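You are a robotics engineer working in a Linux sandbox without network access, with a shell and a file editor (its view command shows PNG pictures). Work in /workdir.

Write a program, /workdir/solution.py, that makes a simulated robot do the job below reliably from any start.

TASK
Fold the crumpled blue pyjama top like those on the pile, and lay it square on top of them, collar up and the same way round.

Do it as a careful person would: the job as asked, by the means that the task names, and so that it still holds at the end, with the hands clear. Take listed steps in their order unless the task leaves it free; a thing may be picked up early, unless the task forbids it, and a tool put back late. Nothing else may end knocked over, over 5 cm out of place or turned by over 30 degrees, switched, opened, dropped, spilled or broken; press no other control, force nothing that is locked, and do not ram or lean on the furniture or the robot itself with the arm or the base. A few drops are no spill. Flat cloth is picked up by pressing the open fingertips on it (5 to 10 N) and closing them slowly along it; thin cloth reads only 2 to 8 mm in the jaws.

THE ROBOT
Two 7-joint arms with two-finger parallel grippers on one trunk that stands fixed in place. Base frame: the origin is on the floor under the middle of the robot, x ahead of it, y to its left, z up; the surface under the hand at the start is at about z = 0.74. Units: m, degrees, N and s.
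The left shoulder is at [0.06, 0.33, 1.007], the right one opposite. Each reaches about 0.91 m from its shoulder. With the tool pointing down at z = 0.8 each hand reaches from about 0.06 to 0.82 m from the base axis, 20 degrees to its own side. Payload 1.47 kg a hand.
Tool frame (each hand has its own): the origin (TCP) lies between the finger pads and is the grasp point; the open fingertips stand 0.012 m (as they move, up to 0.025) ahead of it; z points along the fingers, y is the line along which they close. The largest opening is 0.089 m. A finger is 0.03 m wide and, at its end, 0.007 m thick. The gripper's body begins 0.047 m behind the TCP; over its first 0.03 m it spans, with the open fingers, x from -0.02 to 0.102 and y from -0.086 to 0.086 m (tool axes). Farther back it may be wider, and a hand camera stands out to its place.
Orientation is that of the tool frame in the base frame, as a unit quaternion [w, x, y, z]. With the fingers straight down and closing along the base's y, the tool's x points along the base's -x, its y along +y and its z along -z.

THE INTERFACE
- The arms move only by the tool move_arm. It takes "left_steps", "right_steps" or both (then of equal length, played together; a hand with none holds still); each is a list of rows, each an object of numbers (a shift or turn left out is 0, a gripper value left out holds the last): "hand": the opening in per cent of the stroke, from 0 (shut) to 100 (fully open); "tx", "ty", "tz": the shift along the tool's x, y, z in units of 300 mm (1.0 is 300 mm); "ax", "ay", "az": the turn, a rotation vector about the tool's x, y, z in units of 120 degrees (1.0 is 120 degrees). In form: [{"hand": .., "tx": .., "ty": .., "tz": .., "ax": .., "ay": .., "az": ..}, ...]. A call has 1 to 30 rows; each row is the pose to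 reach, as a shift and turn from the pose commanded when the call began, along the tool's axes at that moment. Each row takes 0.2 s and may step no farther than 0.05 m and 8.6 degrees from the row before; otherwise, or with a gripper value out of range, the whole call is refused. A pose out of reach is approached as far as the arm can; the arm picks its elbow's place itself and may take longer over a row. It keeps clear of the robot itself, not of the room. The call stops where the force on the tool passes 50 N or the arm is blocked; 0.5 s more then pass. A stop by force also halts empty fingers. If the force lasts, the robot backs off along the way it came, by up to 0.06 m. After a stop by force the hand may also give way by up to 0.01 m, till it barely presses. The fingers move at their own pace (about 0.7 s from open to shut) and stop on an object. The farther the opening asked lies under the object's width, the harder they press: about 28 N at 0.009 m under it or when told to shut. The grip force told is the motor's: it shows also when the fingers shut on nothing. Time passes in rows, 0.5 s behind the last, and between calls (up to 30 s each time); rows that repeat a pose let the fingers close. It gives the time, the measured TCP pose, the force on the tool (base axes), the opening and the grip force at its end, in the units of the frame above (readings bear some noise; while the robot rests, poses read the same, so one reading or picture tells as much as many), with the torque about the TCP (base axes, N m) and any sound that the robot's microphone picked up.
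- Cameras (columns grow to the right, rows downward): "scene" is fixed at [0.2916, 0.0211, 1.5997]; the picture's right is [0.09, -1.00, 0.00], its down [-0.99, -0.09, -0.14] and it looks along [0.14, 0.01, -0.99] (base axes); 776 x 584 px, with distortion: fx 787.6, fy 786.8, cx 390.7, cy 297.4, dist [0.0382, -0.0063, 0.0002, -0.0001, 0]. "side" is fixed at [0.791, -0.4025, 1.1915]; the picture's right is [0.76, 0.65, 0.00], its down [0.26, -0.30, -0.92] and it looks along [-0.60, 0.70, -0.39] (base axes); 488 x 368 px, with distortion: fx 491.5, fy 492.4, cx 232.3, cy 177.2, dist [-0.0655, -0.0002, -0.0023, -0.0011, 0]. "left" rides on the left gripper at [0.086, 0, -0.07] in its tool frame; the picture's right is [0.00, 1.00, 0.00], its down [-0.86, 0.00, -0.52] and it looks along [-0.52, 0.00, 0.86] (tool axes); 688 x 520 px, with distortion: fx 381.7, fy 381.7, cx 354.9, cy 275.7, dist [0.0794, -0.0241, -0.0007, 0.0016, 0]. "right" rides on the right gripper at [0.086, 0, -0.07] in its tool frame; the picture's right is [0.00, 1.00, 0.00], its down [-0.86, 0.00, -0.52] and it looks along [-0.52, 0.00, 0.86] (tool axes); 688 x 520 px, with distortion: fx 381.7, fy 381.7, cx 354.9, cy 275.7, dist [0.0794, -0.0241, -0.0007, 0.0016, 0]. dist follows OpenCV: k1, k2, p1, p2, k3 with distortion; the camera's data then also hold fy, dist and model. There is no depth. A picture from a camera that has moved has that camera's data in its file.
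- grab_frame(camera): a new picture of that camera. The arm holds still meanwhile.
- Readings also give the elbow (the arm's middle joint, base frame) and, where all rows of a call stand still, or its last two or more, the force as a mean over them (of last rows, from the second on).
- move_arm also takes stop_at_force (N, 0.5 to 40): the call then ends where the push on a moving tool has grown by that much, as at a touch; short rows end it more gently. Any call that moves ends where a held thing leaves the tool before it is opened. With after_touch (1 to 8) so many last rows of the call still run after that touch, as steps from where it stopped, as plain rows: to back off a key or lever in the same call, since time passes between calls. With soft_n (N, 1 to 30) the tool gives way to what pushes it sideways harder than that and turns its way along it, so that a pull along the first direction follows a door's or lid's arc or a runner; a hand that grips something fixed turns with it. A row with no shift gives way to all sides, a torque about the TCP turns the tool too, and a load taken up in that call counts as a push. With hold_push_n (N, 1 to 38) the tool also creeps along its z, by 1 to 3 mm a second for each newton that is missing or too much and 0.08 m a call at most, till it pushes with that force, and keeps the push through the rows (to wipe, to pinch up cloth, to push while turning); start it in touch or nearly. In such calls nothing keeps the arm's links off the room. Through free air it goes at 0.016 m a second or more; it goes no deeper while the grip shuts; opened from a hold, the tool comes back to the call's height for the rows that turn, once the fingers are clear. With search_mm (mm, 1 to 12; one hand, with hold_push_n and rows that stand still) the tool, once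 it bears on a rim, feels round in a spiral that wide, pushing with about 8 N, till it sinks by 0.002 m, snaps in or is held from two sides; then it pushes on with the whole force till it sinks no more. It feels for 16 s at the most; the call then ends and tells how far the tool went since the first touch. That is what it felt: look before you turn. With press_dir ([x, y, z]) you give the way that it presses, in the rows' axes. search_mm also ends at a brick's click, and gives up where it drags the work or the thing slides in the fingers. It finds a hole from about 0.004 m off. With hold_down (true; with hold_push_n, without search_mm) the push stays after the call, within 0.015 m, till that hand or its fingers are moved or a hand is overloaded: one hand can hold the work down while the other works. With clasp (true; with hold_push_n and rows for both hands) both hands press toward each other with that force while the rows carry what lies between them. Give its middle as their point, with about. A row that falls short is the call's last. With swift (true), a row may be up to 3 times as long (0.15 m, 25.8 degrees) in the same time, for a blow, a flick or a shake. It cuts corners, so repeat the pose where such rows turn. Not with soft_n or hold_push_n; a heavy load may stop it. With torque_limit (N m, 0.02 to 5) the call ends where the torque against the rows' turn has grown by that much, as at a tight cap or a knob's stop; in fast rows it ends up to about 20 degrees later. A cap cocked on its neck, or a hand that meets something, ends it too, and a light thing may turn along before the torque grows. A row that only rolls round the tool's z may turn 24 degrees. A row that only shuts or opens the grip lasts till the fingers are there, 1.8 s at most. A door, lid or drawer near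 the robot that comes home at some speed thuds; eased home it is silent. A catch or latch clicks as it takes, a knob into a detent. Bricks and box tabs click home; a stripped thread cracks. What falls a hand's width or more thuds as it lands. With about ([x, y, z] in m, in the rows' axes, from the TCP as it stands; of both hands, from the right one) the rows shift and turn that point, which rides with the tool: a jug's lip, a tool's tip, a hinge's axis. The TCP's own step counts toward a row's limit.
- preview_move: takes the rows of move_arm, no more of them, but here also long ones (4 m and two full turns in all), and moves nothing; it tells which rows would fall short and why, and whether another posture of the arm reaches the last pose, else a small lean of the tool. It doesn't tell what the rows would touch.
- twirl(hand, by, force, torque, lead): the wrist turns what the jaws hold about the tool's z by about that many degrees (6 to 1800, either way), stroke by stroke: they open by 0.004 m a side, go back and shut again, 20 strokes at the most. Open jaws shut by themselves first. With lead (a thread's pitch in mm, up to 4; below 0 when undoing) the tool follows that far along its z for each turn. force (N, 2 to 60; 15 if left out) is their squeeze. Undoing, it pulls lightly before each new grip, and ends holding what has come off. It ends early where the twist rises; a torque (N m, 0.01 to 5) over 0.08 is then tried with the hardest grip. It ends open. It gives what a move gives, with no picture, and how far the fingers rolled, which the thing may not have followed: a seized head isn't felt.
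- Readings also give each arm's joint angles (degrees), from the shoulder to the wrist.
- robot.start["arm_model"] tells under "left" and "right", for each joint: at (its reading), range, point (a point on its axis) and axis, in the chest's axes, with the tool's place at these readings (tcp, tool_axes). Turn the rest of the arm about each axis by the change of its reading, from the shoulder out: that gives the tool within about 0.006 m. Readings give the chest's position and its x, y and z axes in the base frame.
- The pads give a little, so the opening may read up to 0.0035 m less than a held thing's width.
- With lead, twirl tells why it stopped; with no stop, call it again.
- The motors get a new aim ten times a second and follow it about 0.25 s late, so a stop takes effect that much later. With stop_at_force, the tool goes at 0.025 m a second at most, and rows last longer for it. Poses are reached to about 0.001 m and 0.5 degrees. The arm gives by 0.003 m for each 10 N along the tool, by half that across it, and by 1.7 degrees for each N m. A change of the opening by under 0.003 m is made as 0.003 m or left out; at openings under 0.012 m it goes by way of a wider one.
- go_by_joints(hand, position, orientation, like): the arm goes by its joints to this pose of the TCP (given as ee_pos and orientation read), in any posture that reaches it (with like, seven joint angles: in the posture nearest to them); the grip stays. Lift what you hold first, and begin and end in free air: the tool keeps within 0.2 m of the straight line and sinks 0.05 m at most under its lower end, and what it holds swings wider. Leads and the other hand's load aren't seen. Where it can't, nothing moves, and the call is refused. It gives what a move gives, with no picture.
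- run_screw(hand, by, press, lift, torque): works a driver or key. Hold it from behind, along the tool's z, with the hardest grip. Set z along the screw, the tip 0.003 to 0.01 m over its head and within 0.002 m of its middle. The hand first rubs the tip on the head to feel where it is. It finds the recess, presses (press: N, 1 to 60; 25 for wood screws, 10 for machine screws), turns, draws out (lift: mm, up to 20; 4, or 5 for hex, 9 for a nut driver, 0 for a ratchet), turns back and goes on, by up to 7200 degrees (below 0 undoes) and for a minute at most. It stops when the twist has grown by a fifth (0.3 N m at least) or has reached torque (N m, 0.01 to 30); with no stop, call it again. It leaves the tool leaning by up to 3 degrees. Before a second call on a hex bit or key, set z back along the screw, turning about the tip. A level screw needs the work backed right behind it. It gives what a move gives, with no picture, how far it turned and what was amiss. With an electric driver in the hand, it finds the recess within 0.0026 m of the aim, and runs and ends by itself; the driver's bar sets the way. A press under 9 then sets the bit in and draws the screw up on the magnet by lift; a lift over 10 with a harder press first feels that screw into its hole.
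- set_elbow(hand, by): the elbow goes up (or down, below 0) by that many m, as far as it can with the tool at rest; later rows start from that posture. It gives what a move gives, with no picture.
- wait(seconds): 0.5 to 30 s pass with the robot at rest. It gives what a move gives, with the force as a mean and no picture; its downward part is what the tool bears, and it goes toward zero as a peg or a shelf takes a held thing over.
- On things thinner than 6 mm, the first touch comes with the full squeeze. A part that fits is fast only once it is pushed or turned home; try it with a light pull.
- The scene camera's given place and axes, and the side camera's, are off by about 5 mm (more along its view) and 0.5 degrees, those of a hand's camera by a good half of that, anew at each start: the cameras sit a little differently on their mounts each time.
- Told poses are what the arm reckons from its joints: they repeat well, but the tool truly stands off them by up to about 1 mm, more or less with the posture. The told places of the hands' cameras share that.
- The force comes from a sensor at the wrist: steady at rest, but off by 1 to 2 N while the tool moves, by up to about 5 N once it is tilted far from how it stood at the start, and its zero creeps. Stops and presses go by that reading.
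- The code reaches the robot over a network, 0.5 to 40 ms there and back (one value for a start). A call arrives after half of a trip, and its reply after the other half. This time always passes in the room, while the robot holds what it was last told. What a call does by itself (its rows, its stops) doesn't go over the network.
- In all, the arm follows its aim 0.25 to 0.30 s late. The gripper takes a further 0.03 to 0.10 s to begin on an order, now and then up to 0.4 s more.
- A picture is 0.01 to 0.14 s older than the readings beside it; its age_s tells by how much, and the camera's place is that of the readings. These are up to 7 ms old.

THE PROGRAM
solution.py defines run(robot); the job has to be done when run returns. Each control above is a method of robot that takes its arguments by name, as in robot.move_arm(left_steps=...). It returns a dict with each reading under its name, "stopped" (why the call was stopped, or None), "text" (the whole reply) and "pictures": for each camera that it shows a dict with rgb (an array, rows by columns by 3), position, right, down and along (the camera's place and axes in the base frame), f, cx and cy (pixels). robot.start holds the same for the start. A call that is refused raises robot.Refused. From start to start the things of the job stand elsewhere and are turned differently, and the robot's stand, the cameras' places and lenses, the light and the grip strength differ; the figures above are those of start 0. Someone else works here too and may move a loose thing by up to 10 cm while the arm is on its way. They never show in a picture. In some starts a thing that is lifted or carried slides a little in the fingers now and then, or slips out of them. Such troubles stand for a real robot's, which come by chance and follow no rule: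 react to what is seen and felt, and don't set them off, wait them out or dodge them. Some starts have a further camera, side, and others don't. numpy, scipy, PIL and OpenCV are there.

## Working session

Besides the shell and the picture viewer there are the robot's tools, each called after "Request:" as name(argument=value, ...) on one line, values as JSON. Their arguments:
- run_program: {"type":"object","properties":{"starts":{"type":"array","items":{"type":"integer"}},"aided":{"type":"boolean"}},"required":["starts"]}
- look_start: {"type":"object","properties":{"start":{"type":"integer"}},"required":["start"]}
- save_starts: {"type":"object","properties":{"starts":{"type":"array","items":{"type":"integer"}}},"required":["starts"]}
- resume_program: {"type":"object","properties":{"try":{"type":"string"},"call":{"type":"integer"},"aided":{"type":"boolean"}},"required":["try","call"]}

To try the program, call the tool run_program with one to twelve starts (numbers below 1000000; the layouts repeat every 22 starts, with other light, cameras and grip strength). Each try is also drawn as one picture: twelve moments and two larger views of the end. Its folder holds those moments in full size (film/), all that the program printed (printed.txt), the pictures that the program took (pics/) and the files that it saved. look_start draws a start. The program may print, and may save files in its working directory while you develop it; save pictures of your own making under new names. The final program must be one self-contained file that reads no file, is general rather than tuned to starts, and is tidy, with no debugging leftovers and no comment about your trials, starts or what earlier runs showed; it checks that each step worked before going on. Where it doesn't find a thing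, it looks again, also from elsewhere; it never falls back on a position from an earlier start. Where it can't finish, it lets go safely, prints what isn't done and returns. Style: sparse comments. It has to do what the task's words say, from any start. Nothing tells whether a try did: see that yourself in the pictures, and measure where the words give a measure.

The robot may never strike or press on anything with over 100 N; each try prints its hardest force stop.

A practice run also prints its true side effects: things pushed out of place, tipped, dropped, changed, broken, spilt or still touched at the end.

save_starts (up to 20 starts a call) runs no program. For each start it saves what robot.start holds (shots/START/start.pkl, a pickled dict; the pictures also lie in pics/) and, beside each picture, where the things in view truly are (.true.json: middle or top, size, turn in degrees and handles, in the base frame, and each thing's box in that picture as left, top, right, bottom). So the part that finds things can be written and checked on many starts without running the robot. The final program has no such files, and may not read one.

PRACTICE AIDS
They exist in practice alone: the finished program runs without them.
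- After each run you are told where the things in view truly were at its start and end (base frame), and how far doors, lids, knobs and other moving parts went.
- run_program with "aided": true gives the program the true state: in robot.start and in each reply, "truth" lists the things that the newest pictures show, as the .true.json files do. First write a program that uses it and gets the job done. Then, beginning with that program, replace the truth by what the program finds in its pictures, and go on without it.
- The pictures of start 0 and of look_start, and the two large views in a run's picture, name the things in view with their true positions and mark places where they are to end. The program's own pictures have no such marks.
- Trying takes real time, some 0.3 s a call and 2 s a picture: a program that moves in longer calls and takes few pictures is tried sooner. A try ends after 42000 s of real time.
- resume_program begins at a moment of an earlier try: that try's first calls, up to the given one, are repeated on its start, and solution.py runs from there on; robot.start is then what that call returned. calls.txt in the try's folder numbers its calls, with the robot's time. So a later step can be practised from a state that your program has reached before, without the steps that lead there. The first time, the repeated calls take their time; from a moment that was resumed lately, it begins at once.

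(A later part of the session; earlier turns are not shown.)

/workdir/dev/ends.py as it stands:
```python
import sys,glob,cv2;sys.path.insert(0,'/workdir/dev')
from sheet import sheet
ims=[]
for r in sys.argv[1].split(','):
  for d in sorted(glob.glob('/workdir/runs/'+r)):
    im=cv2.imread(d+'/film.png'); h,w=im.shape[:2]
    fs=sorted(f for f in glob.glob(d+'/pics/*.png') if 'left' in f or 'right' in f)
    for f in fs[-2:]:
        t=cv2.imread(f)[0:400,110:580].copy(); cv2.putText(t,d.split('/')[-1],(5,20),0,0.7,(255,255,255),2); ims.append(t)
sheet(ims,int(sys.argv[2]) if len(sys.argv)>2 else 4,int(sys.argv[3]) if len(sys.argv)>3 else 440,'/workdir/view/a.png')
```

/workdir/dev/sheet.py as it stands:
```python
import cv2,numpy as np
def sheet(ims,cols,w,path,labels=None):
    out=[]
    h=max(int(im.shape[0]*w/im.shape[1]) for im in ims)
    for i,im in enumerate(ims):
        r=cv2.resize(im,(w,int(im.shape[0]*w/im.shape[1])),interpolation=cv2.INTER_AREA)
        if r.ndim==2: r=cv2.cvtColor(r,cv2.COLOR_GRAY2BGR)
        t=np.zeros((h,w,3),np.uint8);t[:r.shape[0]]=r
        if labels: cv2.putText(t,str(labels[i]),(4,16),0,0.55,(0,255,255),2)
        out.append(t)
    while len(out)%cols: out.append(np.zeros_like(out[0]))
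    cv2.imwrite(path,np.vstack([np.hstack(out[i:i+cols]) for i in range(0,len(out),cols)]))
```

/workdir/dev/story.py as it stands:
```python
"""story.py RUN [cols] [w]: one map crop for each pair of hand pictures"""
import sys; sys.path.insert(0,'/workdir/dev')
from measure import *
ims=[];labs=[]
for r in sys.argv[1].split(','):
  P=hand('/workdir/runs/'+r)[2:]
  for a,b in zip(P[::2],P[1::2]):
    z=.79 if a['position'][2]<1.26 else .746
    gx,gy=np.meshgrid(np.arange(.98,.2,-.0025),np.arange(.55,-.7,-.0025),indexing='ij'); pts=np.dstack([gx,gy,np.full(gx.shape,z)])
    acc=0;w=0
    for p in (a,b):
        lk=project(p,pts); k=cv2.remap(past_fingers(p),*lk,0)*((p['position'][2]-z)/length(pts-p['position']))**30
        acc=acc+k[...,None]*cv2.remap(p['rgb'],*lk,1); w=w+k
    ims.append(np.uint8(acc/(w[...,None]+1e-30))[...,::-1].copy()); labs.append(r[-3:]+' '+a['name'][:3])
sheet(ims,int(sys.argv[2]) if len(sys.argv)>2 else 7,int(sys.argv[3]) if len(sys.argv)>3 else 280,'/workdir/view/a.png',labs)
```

Request:
run_program(starts=[137,138,139,140,141,142])

```text
start 137: the program ran to its end; ended at 259 s after 140 calls; force stops 0; side effects: none; picture: runs/025_start137/film.png
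truly, at the start (base frame, m): blue pyjama top middle [0.629, 0.045, 0.766], its own corners (two of the hem, then the upper outer ends) [[0.646, 0.038, 0.741], [0.614, 0.096, 0.741], [0.593, 0.133, 0.745], [0.693, -0.031, 0.741]], the middle of its top edge [0.632, 0.159, 0.741], 24% lying open; folded green pyjama top middle [0.551, -0.265, 0.771], turned -89.0 degrees; folded yellow pyjama top middle [0.55, -0.273, 0.75], turned -91.0 degrees
truly, at the end (base frame, m): blue pyjama top middle [0.535, -0.267, 0.795], its own corners (two of the hem, then the upper outer ends) [[0.623, -0.22, 0.786], [0.62, -0.301, 0.786], [0.579, -0.234, 0.799], [0.558, -0.279, 0.794]], the middle of its top edge [0.65, -0.26, 0.783], 29% lying open; folded green pyjama top middle [0.551, -0.265, 0.771], turned -89.0 degrees; folded yellow pyjama top middle [0.55, -0.274, 0.75], turned -91.0 degrees

start 138: the program ran to its end; ended at 567 s after 284 calls; force stops 0; side effects: none; picture: runs/025_start138/film.png
truly, at the start (base frame, m): blue pyjama top middle [0.539, -0.041, 0.766], its own corners (two of the hem, then the upper outer ends) [[0.553, -0.053, 0.741], [0.542, 0.013, 0.741], [0.535, 0.054, 0.745], [0.573, -0.133, 0.741]], the middle of its top edge [0.58, 0.066, 0.741], 24% lying open; folded green pyjama top middle [0.501, -0.365, 0.771], turned -89.0 degrees; folded yellow pyjama top middle [0.5, -0.373, 0.75], turned -91.0 degrees
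truly, at the end (base frame, m): blue pyjama top middle [0.499, -0.37, 0.799], its own corners (two of the hem, then the upper outer ends) [[0.583, -0.302, 0.786], [0.56, -0.394, 0.787], [0.569, -0.437, 0.783], [0.546, -0.36, 0.801]], the middle of its top edge [0.616, -0.359, 0.781], 26% lying open; folded green pyjama top middle [0.501, -0.365, 0.771], turned -89.0 degrees; folded yellow pyjama top middle [0.5, -0.373, 0.75], turned -91.0 degrees

start 139: the program ran to its end; ended at 330 s after 165 calls; force stops 0; side effects: none; picture: runs/025_start139/film.png
truly, at the start (base frame, m): blue pyjama top middle [0.622, 0.176, 0.766], its own corners (two of the hem, then the upper outer ends) [[0.636, 0.163, 0.741], [0.628, 0.229, 0.741], [0.621, 0.271, 0.745], [0.654, 0.082, 0.741]], the middle of its top edge [0.667, 0.282, 0.741], 24% lying open; folded green pyjama top middle [0.601, -0.215, 0.771], turned -89.0 degrees; folded yellow pyjama top middle [0.6, -0.224, 0.75], turned -91.0 degrees
truly, at the end (base frame, m): blue pyjama top middle [0.593, -0.224, 0.798], its own corners (two of the hem, then the upper outer ends) [[0.674, -0.169, 0.797], [0.656, -0.274, 0.791], [0.654, -0.293, 0.788], [0.656, -0.217, 0.806]], the middle of its top edge [0.708, -0.231, 0.783], 29% lying open; folded green pyjama top middle [0.601, -0.215, 0.771], turned -89.0 degrees; folded yellow pyjama top middle [0.6, -0.224, 0.75], turned -91.0 degrees

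start 140: the program ran to its end; ended at 256 s after 135 calls; force stops 0; side effects: none; picture: runs/025_start140/film.png
truly, at the start (base frame, m): blue pyjama top middle [0.595, -0.043, 0.766], its own corners (two of the hem, then the upper outer ends) [[0.609, -0.056, 0.741], [0.601, 0.01, 0.741], [0.595, 0.052, 0.745], [0.626, -0.137, 0.741]], the middle of its top edge [0.641, 0.063, 0.741], 24% lying open; folded green pyjama top middle [0.501, -0.365, 0.771], turned -89.0 degrees; folded yellow pyjama top middle [0.5, -0.373, 0.75], turned -91.0 degrees
truly, at the end (base frame, m): blue pyjama top middle [0.497, -0.364, 0.796], its own corners (two of the hem, then the upper outer ends) [[0.603, -0.303, 0.788], [0.595, -0.408, 0.785], [0.511, -0.334, 0.789], [0.515, -0.386, 0.791]], the middle of its top edge [0.613, -0.349, 0.783], 27% lying open; folded green pyjama top middle [0.501, -0.365, 0.771], turned -89.0 degrees; folded yellow pyjama top middle [0.5, -0.373, 0.75], turned -91.0 degrees

start 141: the program ran to its end; ended at 356 s after 190 calls; force stops 0; side effects: none; picture: runs/025_start141/film.png
truly, at the start (base frame, m): blue pyjama top middle [0.636, -0.296, 0.766], its own corners (two of the hem, then the upper outer ends) [[0.654, -0.302, 0.741], [0.618, -0.245, 0.741], [0.595, -0.21, 0.745], [0.703, -0.368, 0.741]], the middle of its top edge [0.632, -0.181, 0.741], 24% lying open; folded green pyjama top middle [0.601, -0.665, 0.771], turned -89.0 degrees; folded yellow pyjama top middle [0.6, -0.673, 0.75], turned -91.0 degrees
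truly, at the end (base frame, m): blue pyjama top middle [0.574, -0.653, 0.796], its own corners (two of the hem, then the upper outer ends) [[0.676, -0.61, 0.789], [0.676, -0.673, 0.787], [0.582, -0.639, 0.786], [0.606, -0.668, 0.794]], the middle of its top edge [0.686, -0.664, 0.798], 26% lying open; folded green pyjama top middle [0.591, -0.652, 0.771], turned -88.0 degrees; folded yellow pyjama top middle [0.591, -0.656, 0.75], turned -91.0 degrees

start 142: the program ran to its end; ended at 297 s after 150 calls; force stops 0; side effects: none; picture: runs/025_start142/film.png
truly, at the start (base frame, m): blue pyjama top middle [0.413, -0.068, 0.766], its own corners (two of the hem, then the upper outer ends) [[0.43, -0.078, 0.741], [0.406, -0.015, 0.741], [0.391, 0.024, 0.745], [0.465, -0.153, 0.741]], the middle of its top edge [0.433, 0.045, 0.741], 24% lying open; folded green pyjama top middle [0.401, -0.365, 0.771], turned -89.0 degrees; folded yellow pyjama top middle [0.4, -0.373, 0.75], turned -91.0 degrees
truly, at the end (base frame, m): blue pyjama top middle [0.387, -0.362, 0.797], its own corners (two of the hem, then the upper outer ends) [[0.456, -0.322, 0.792], [0.468, -0.404, 0.786], [0.413, -0.332, 0.803], [0.437, -0.395, 0.8]], the middle of its top edge [0.511, -0.36, 0.783], 29% lying open; folded green pyjama top middle [0.401, -0.365, 0.771], turned -89.0 degrees; folded yellow pyjama top middle [0.4, -0.373, 0.75], turned -91.0 degrees
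```

```bash
cd /workdir && cmp solution.py solution_025.py && cat runs/025_*/printed.txt; python dev/measure.py 025 137:0,0,0,0,0,0 138:0,0,0,0,0,0 139:0,0,0,0,0,0 140:0,0,0,0,0,0 141:.601,-.665,-89,.591,-.652,-88 142:0,0,0,0,0,0; cp view/a.png view/m.png; python dev/ends.py 025_start137,025_start138,025_start139,025_start140,025_start141,025_start142 4 470
```

```text
137 pile 0.224x0.183 top 0.229x0.184 fill 0.95 spill 0.006 turn +0.8 edges(far,near,l,r) [-0.001  0.005 -0.002  0.004] out [0.007 0.008] in [0.002 0.004] collar +0.002 +0.001
138 pile 0.222x0.180 top 0.229x0.167 fill 0.95 spill 0.006 turn +2.2 edges(far,near,l,r) [ 0.013 -0.006 -0.006 -0.008] out [0.012 0.003] in [0.009 0.012] collar -0.004 +0.001
139 pile 0.220x0.182 top 0.223x0.189 fill 0.96 spill 0.004 turn -1.5 edges(far,near,l,r) [ 0.005 -0.002 -0.003  0.01 ] out [0.006 0.016] in [0.004 0.006] collar -0.007 -0.017
140 pile 0.223x0.182 top 0.228x0.182 fill 0.94 spill 0.005 turn -1.6 edges(far,near,l,r) [ 0.012 -0.008  0.001 -0.001] out [0.012 0.005] in [0.011 0.005] collar +0.015 +0.013
141 pile 0.221x0.180 top 0.220x0.182 fill 0.95 spill 0.004 turn -3.1 edges(far,near,l,r) [-0.003  0.001 -0.003  0.005] out [0.002 0.009] in [0.008 0.009] collar -0.008 -0.017
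142 pile 0.221x0.182 top 0.235x0.182 fill 0.95 spill 0.005 turn +3.3 edges(far,near,l,r) [ 0.006  0.007  0.003 -0.004] out [0.01  0.011] in [-0.001  0.011] collar -0.008 +0.002
```

View /workdir/view/a.png

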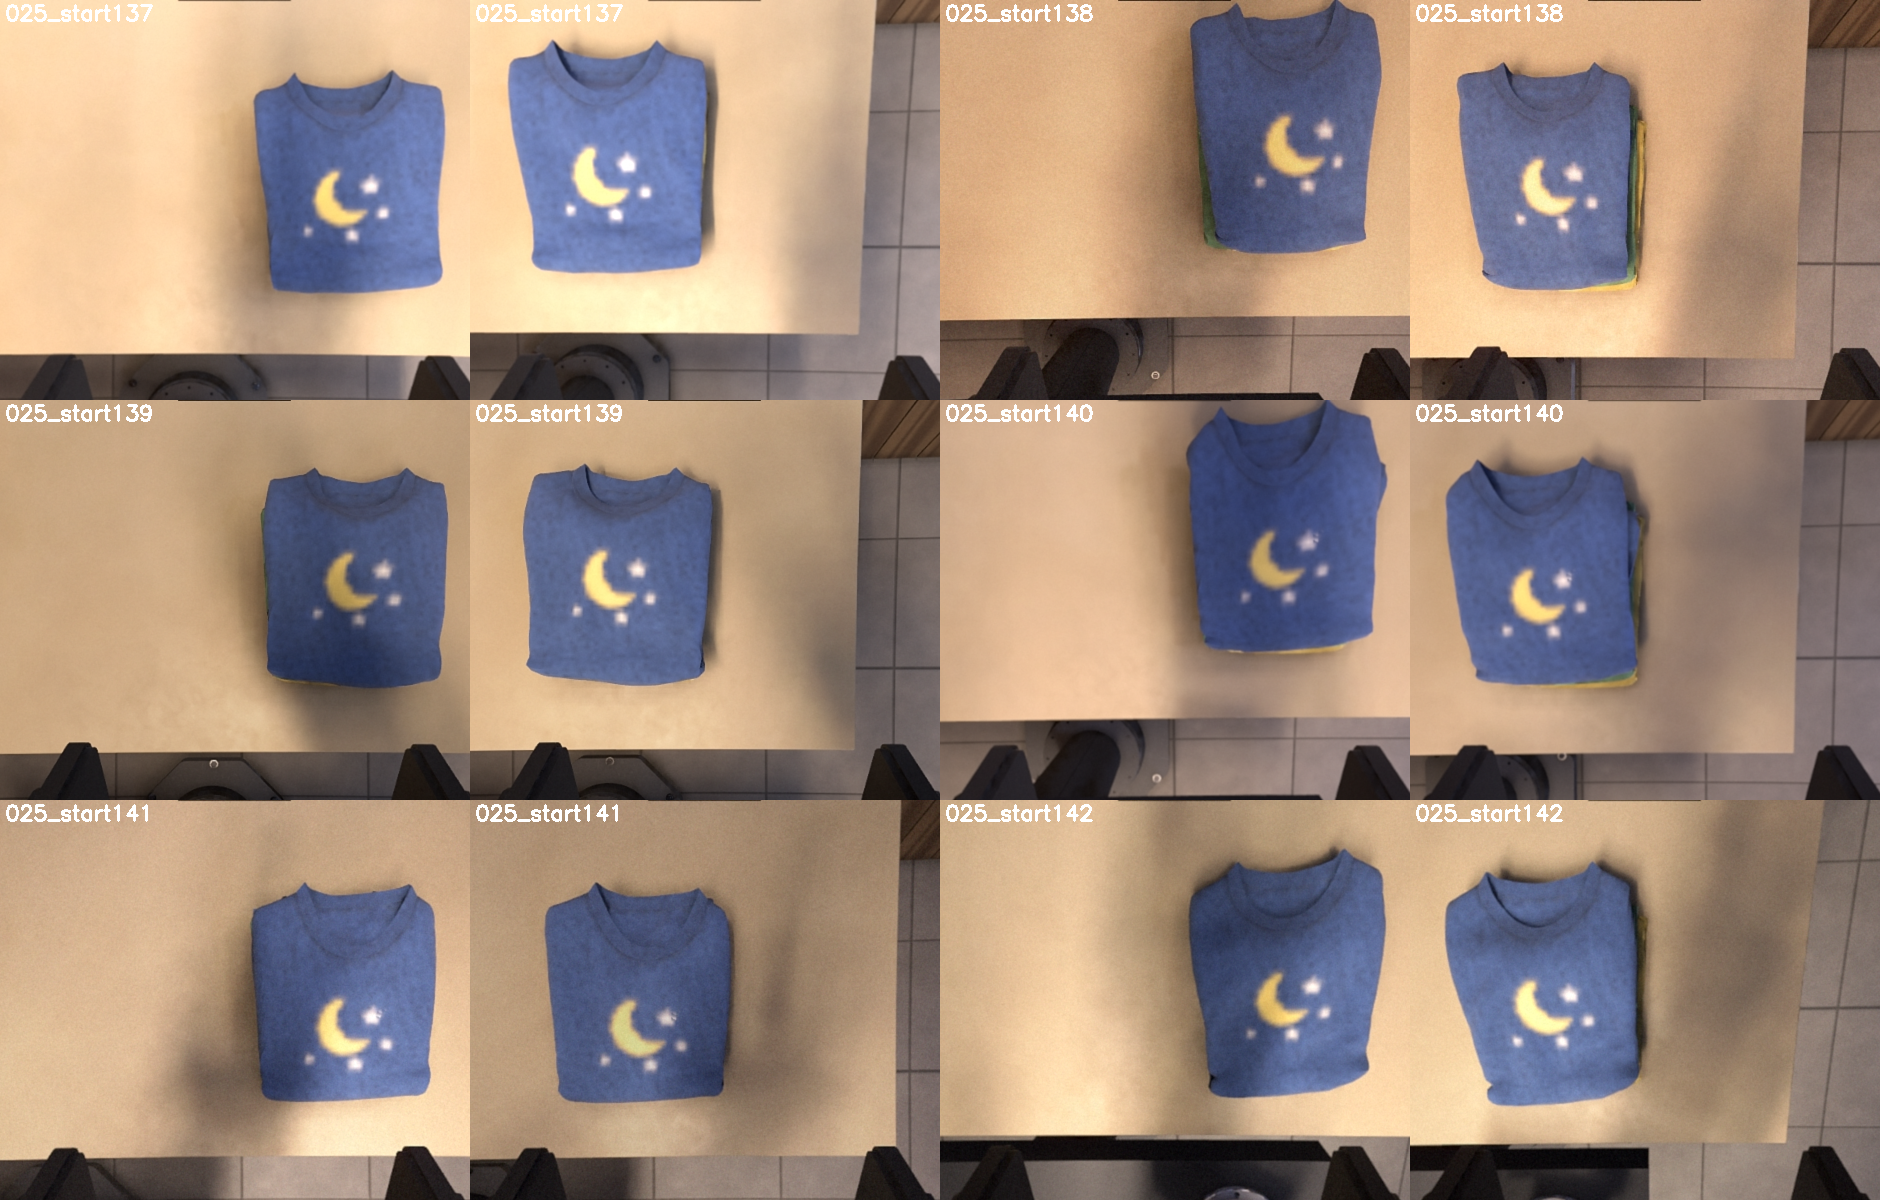

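```bash
cd /workdir && python dev/story.py 025_start137,025_start138,025_start139,025_start140,025_start141,025_start142 10 198; cp view/a.png view/s1.png; python dev/story.py 024_start133,024_start136,024_start134 10 198; cp view/a.png view/s2.png; grep -n "print(\|open(\|import " solution.py; wc -l solution.py
```

```text
6:import collections
7:import contextlib
8:import copy
9:import dataclasses
10:import itertools
11:import math
13:import cv2
14:import numpy as np
15:from scipy import ndimage, stats
16:from scipy.spatial.transform import Rotation
1932:            print(undone, reason)
1932 solution.py
```

View /workdir/view/s1.png

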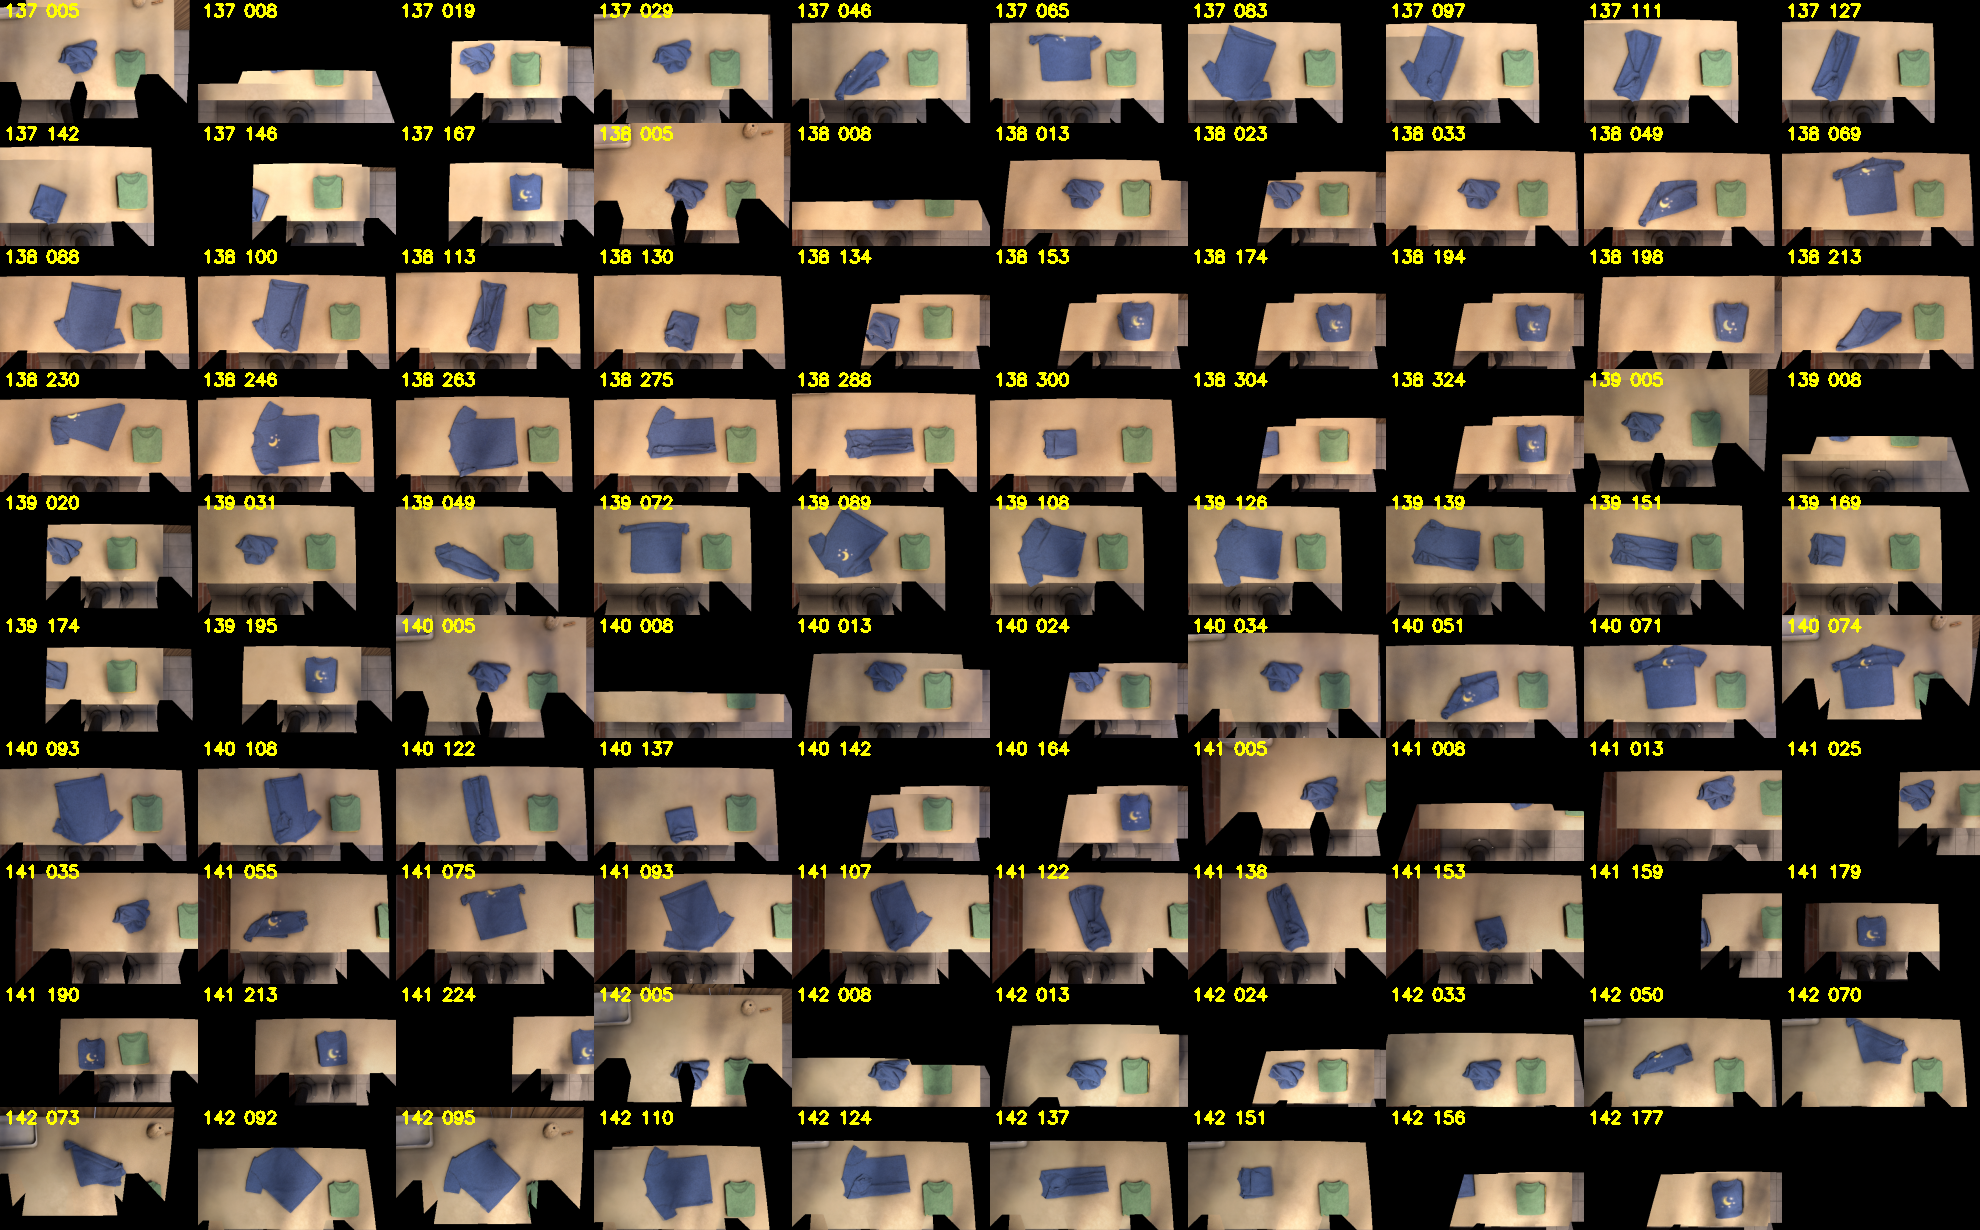

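View /workdir/view/s2.png

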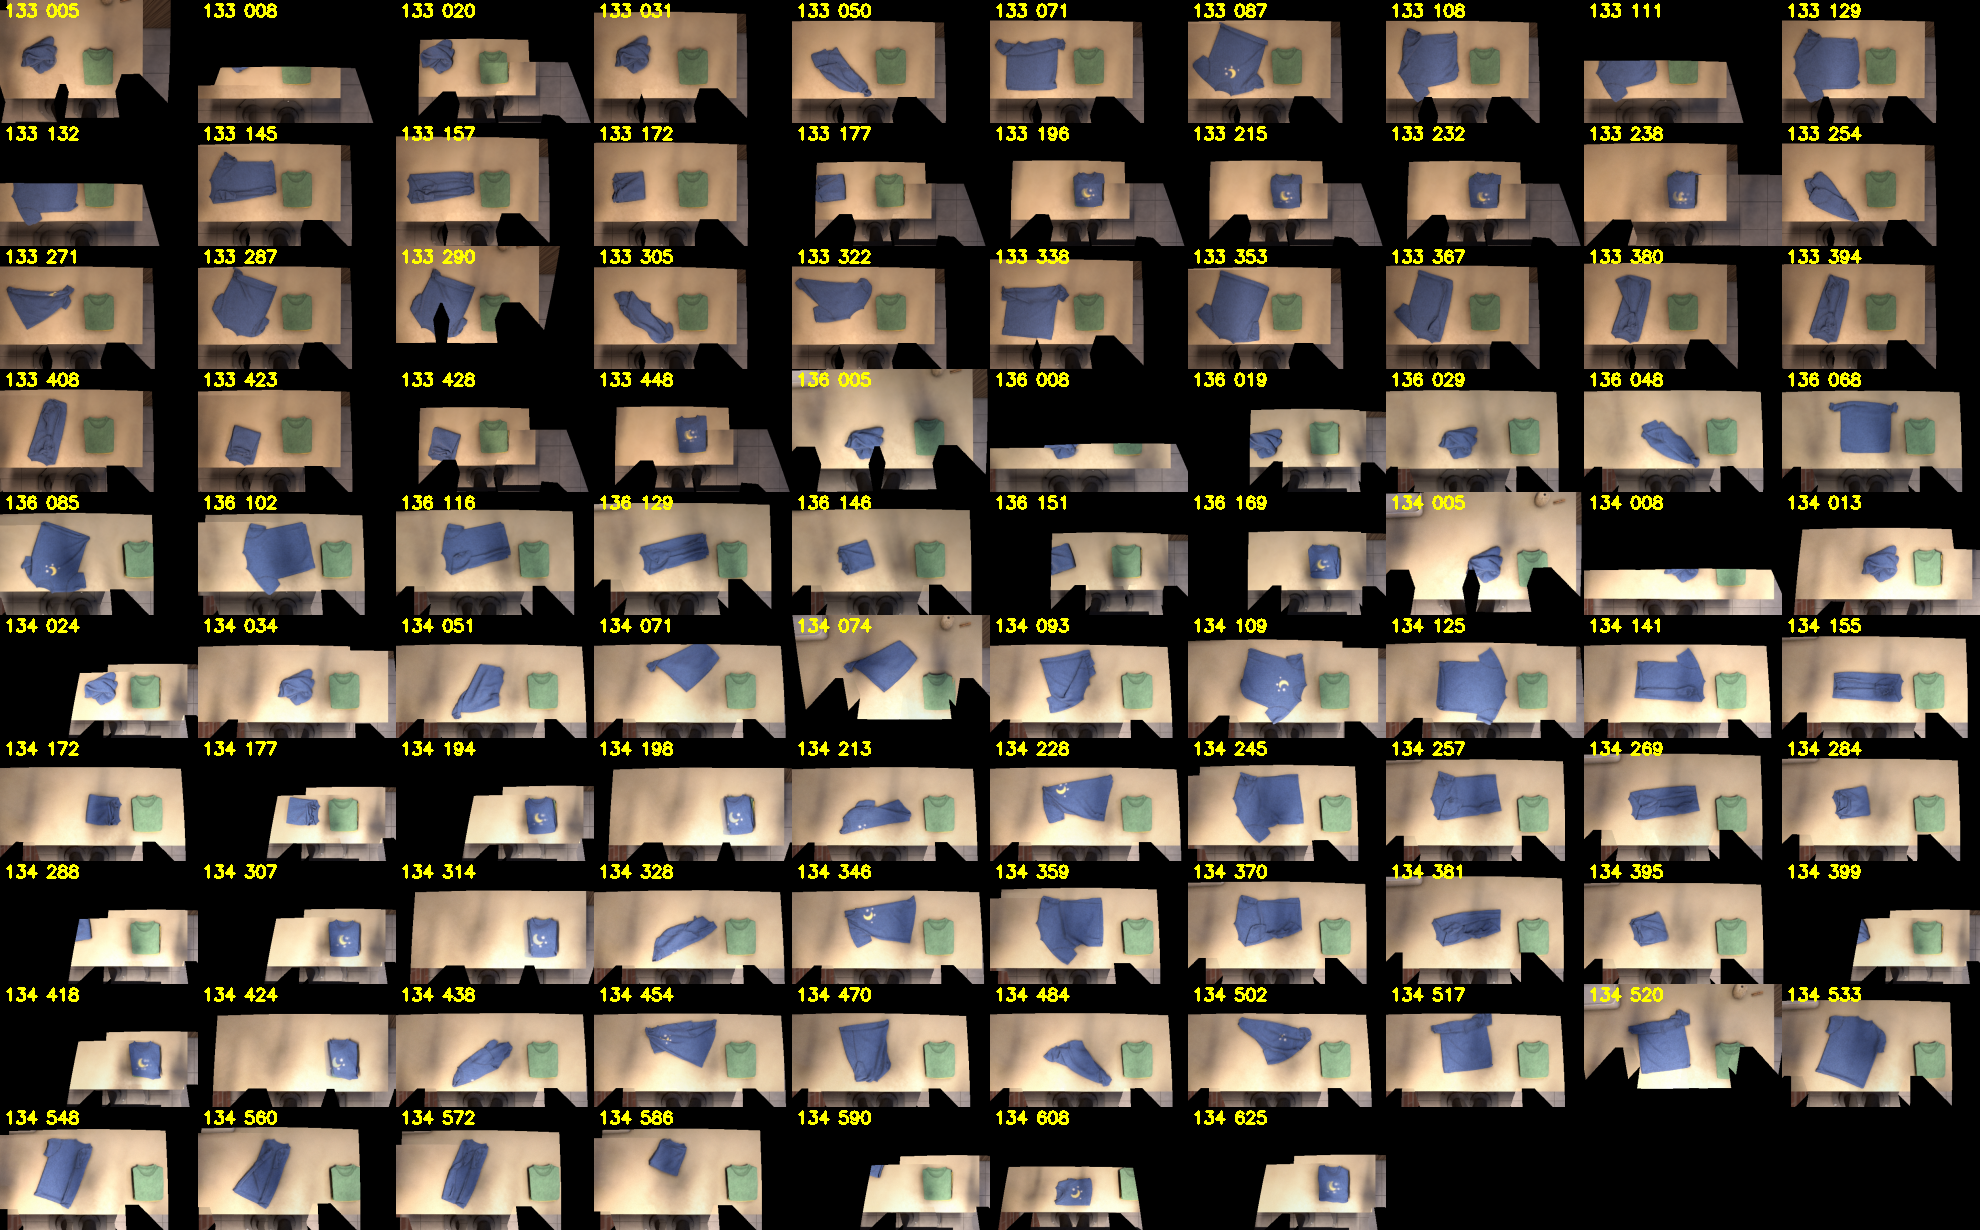

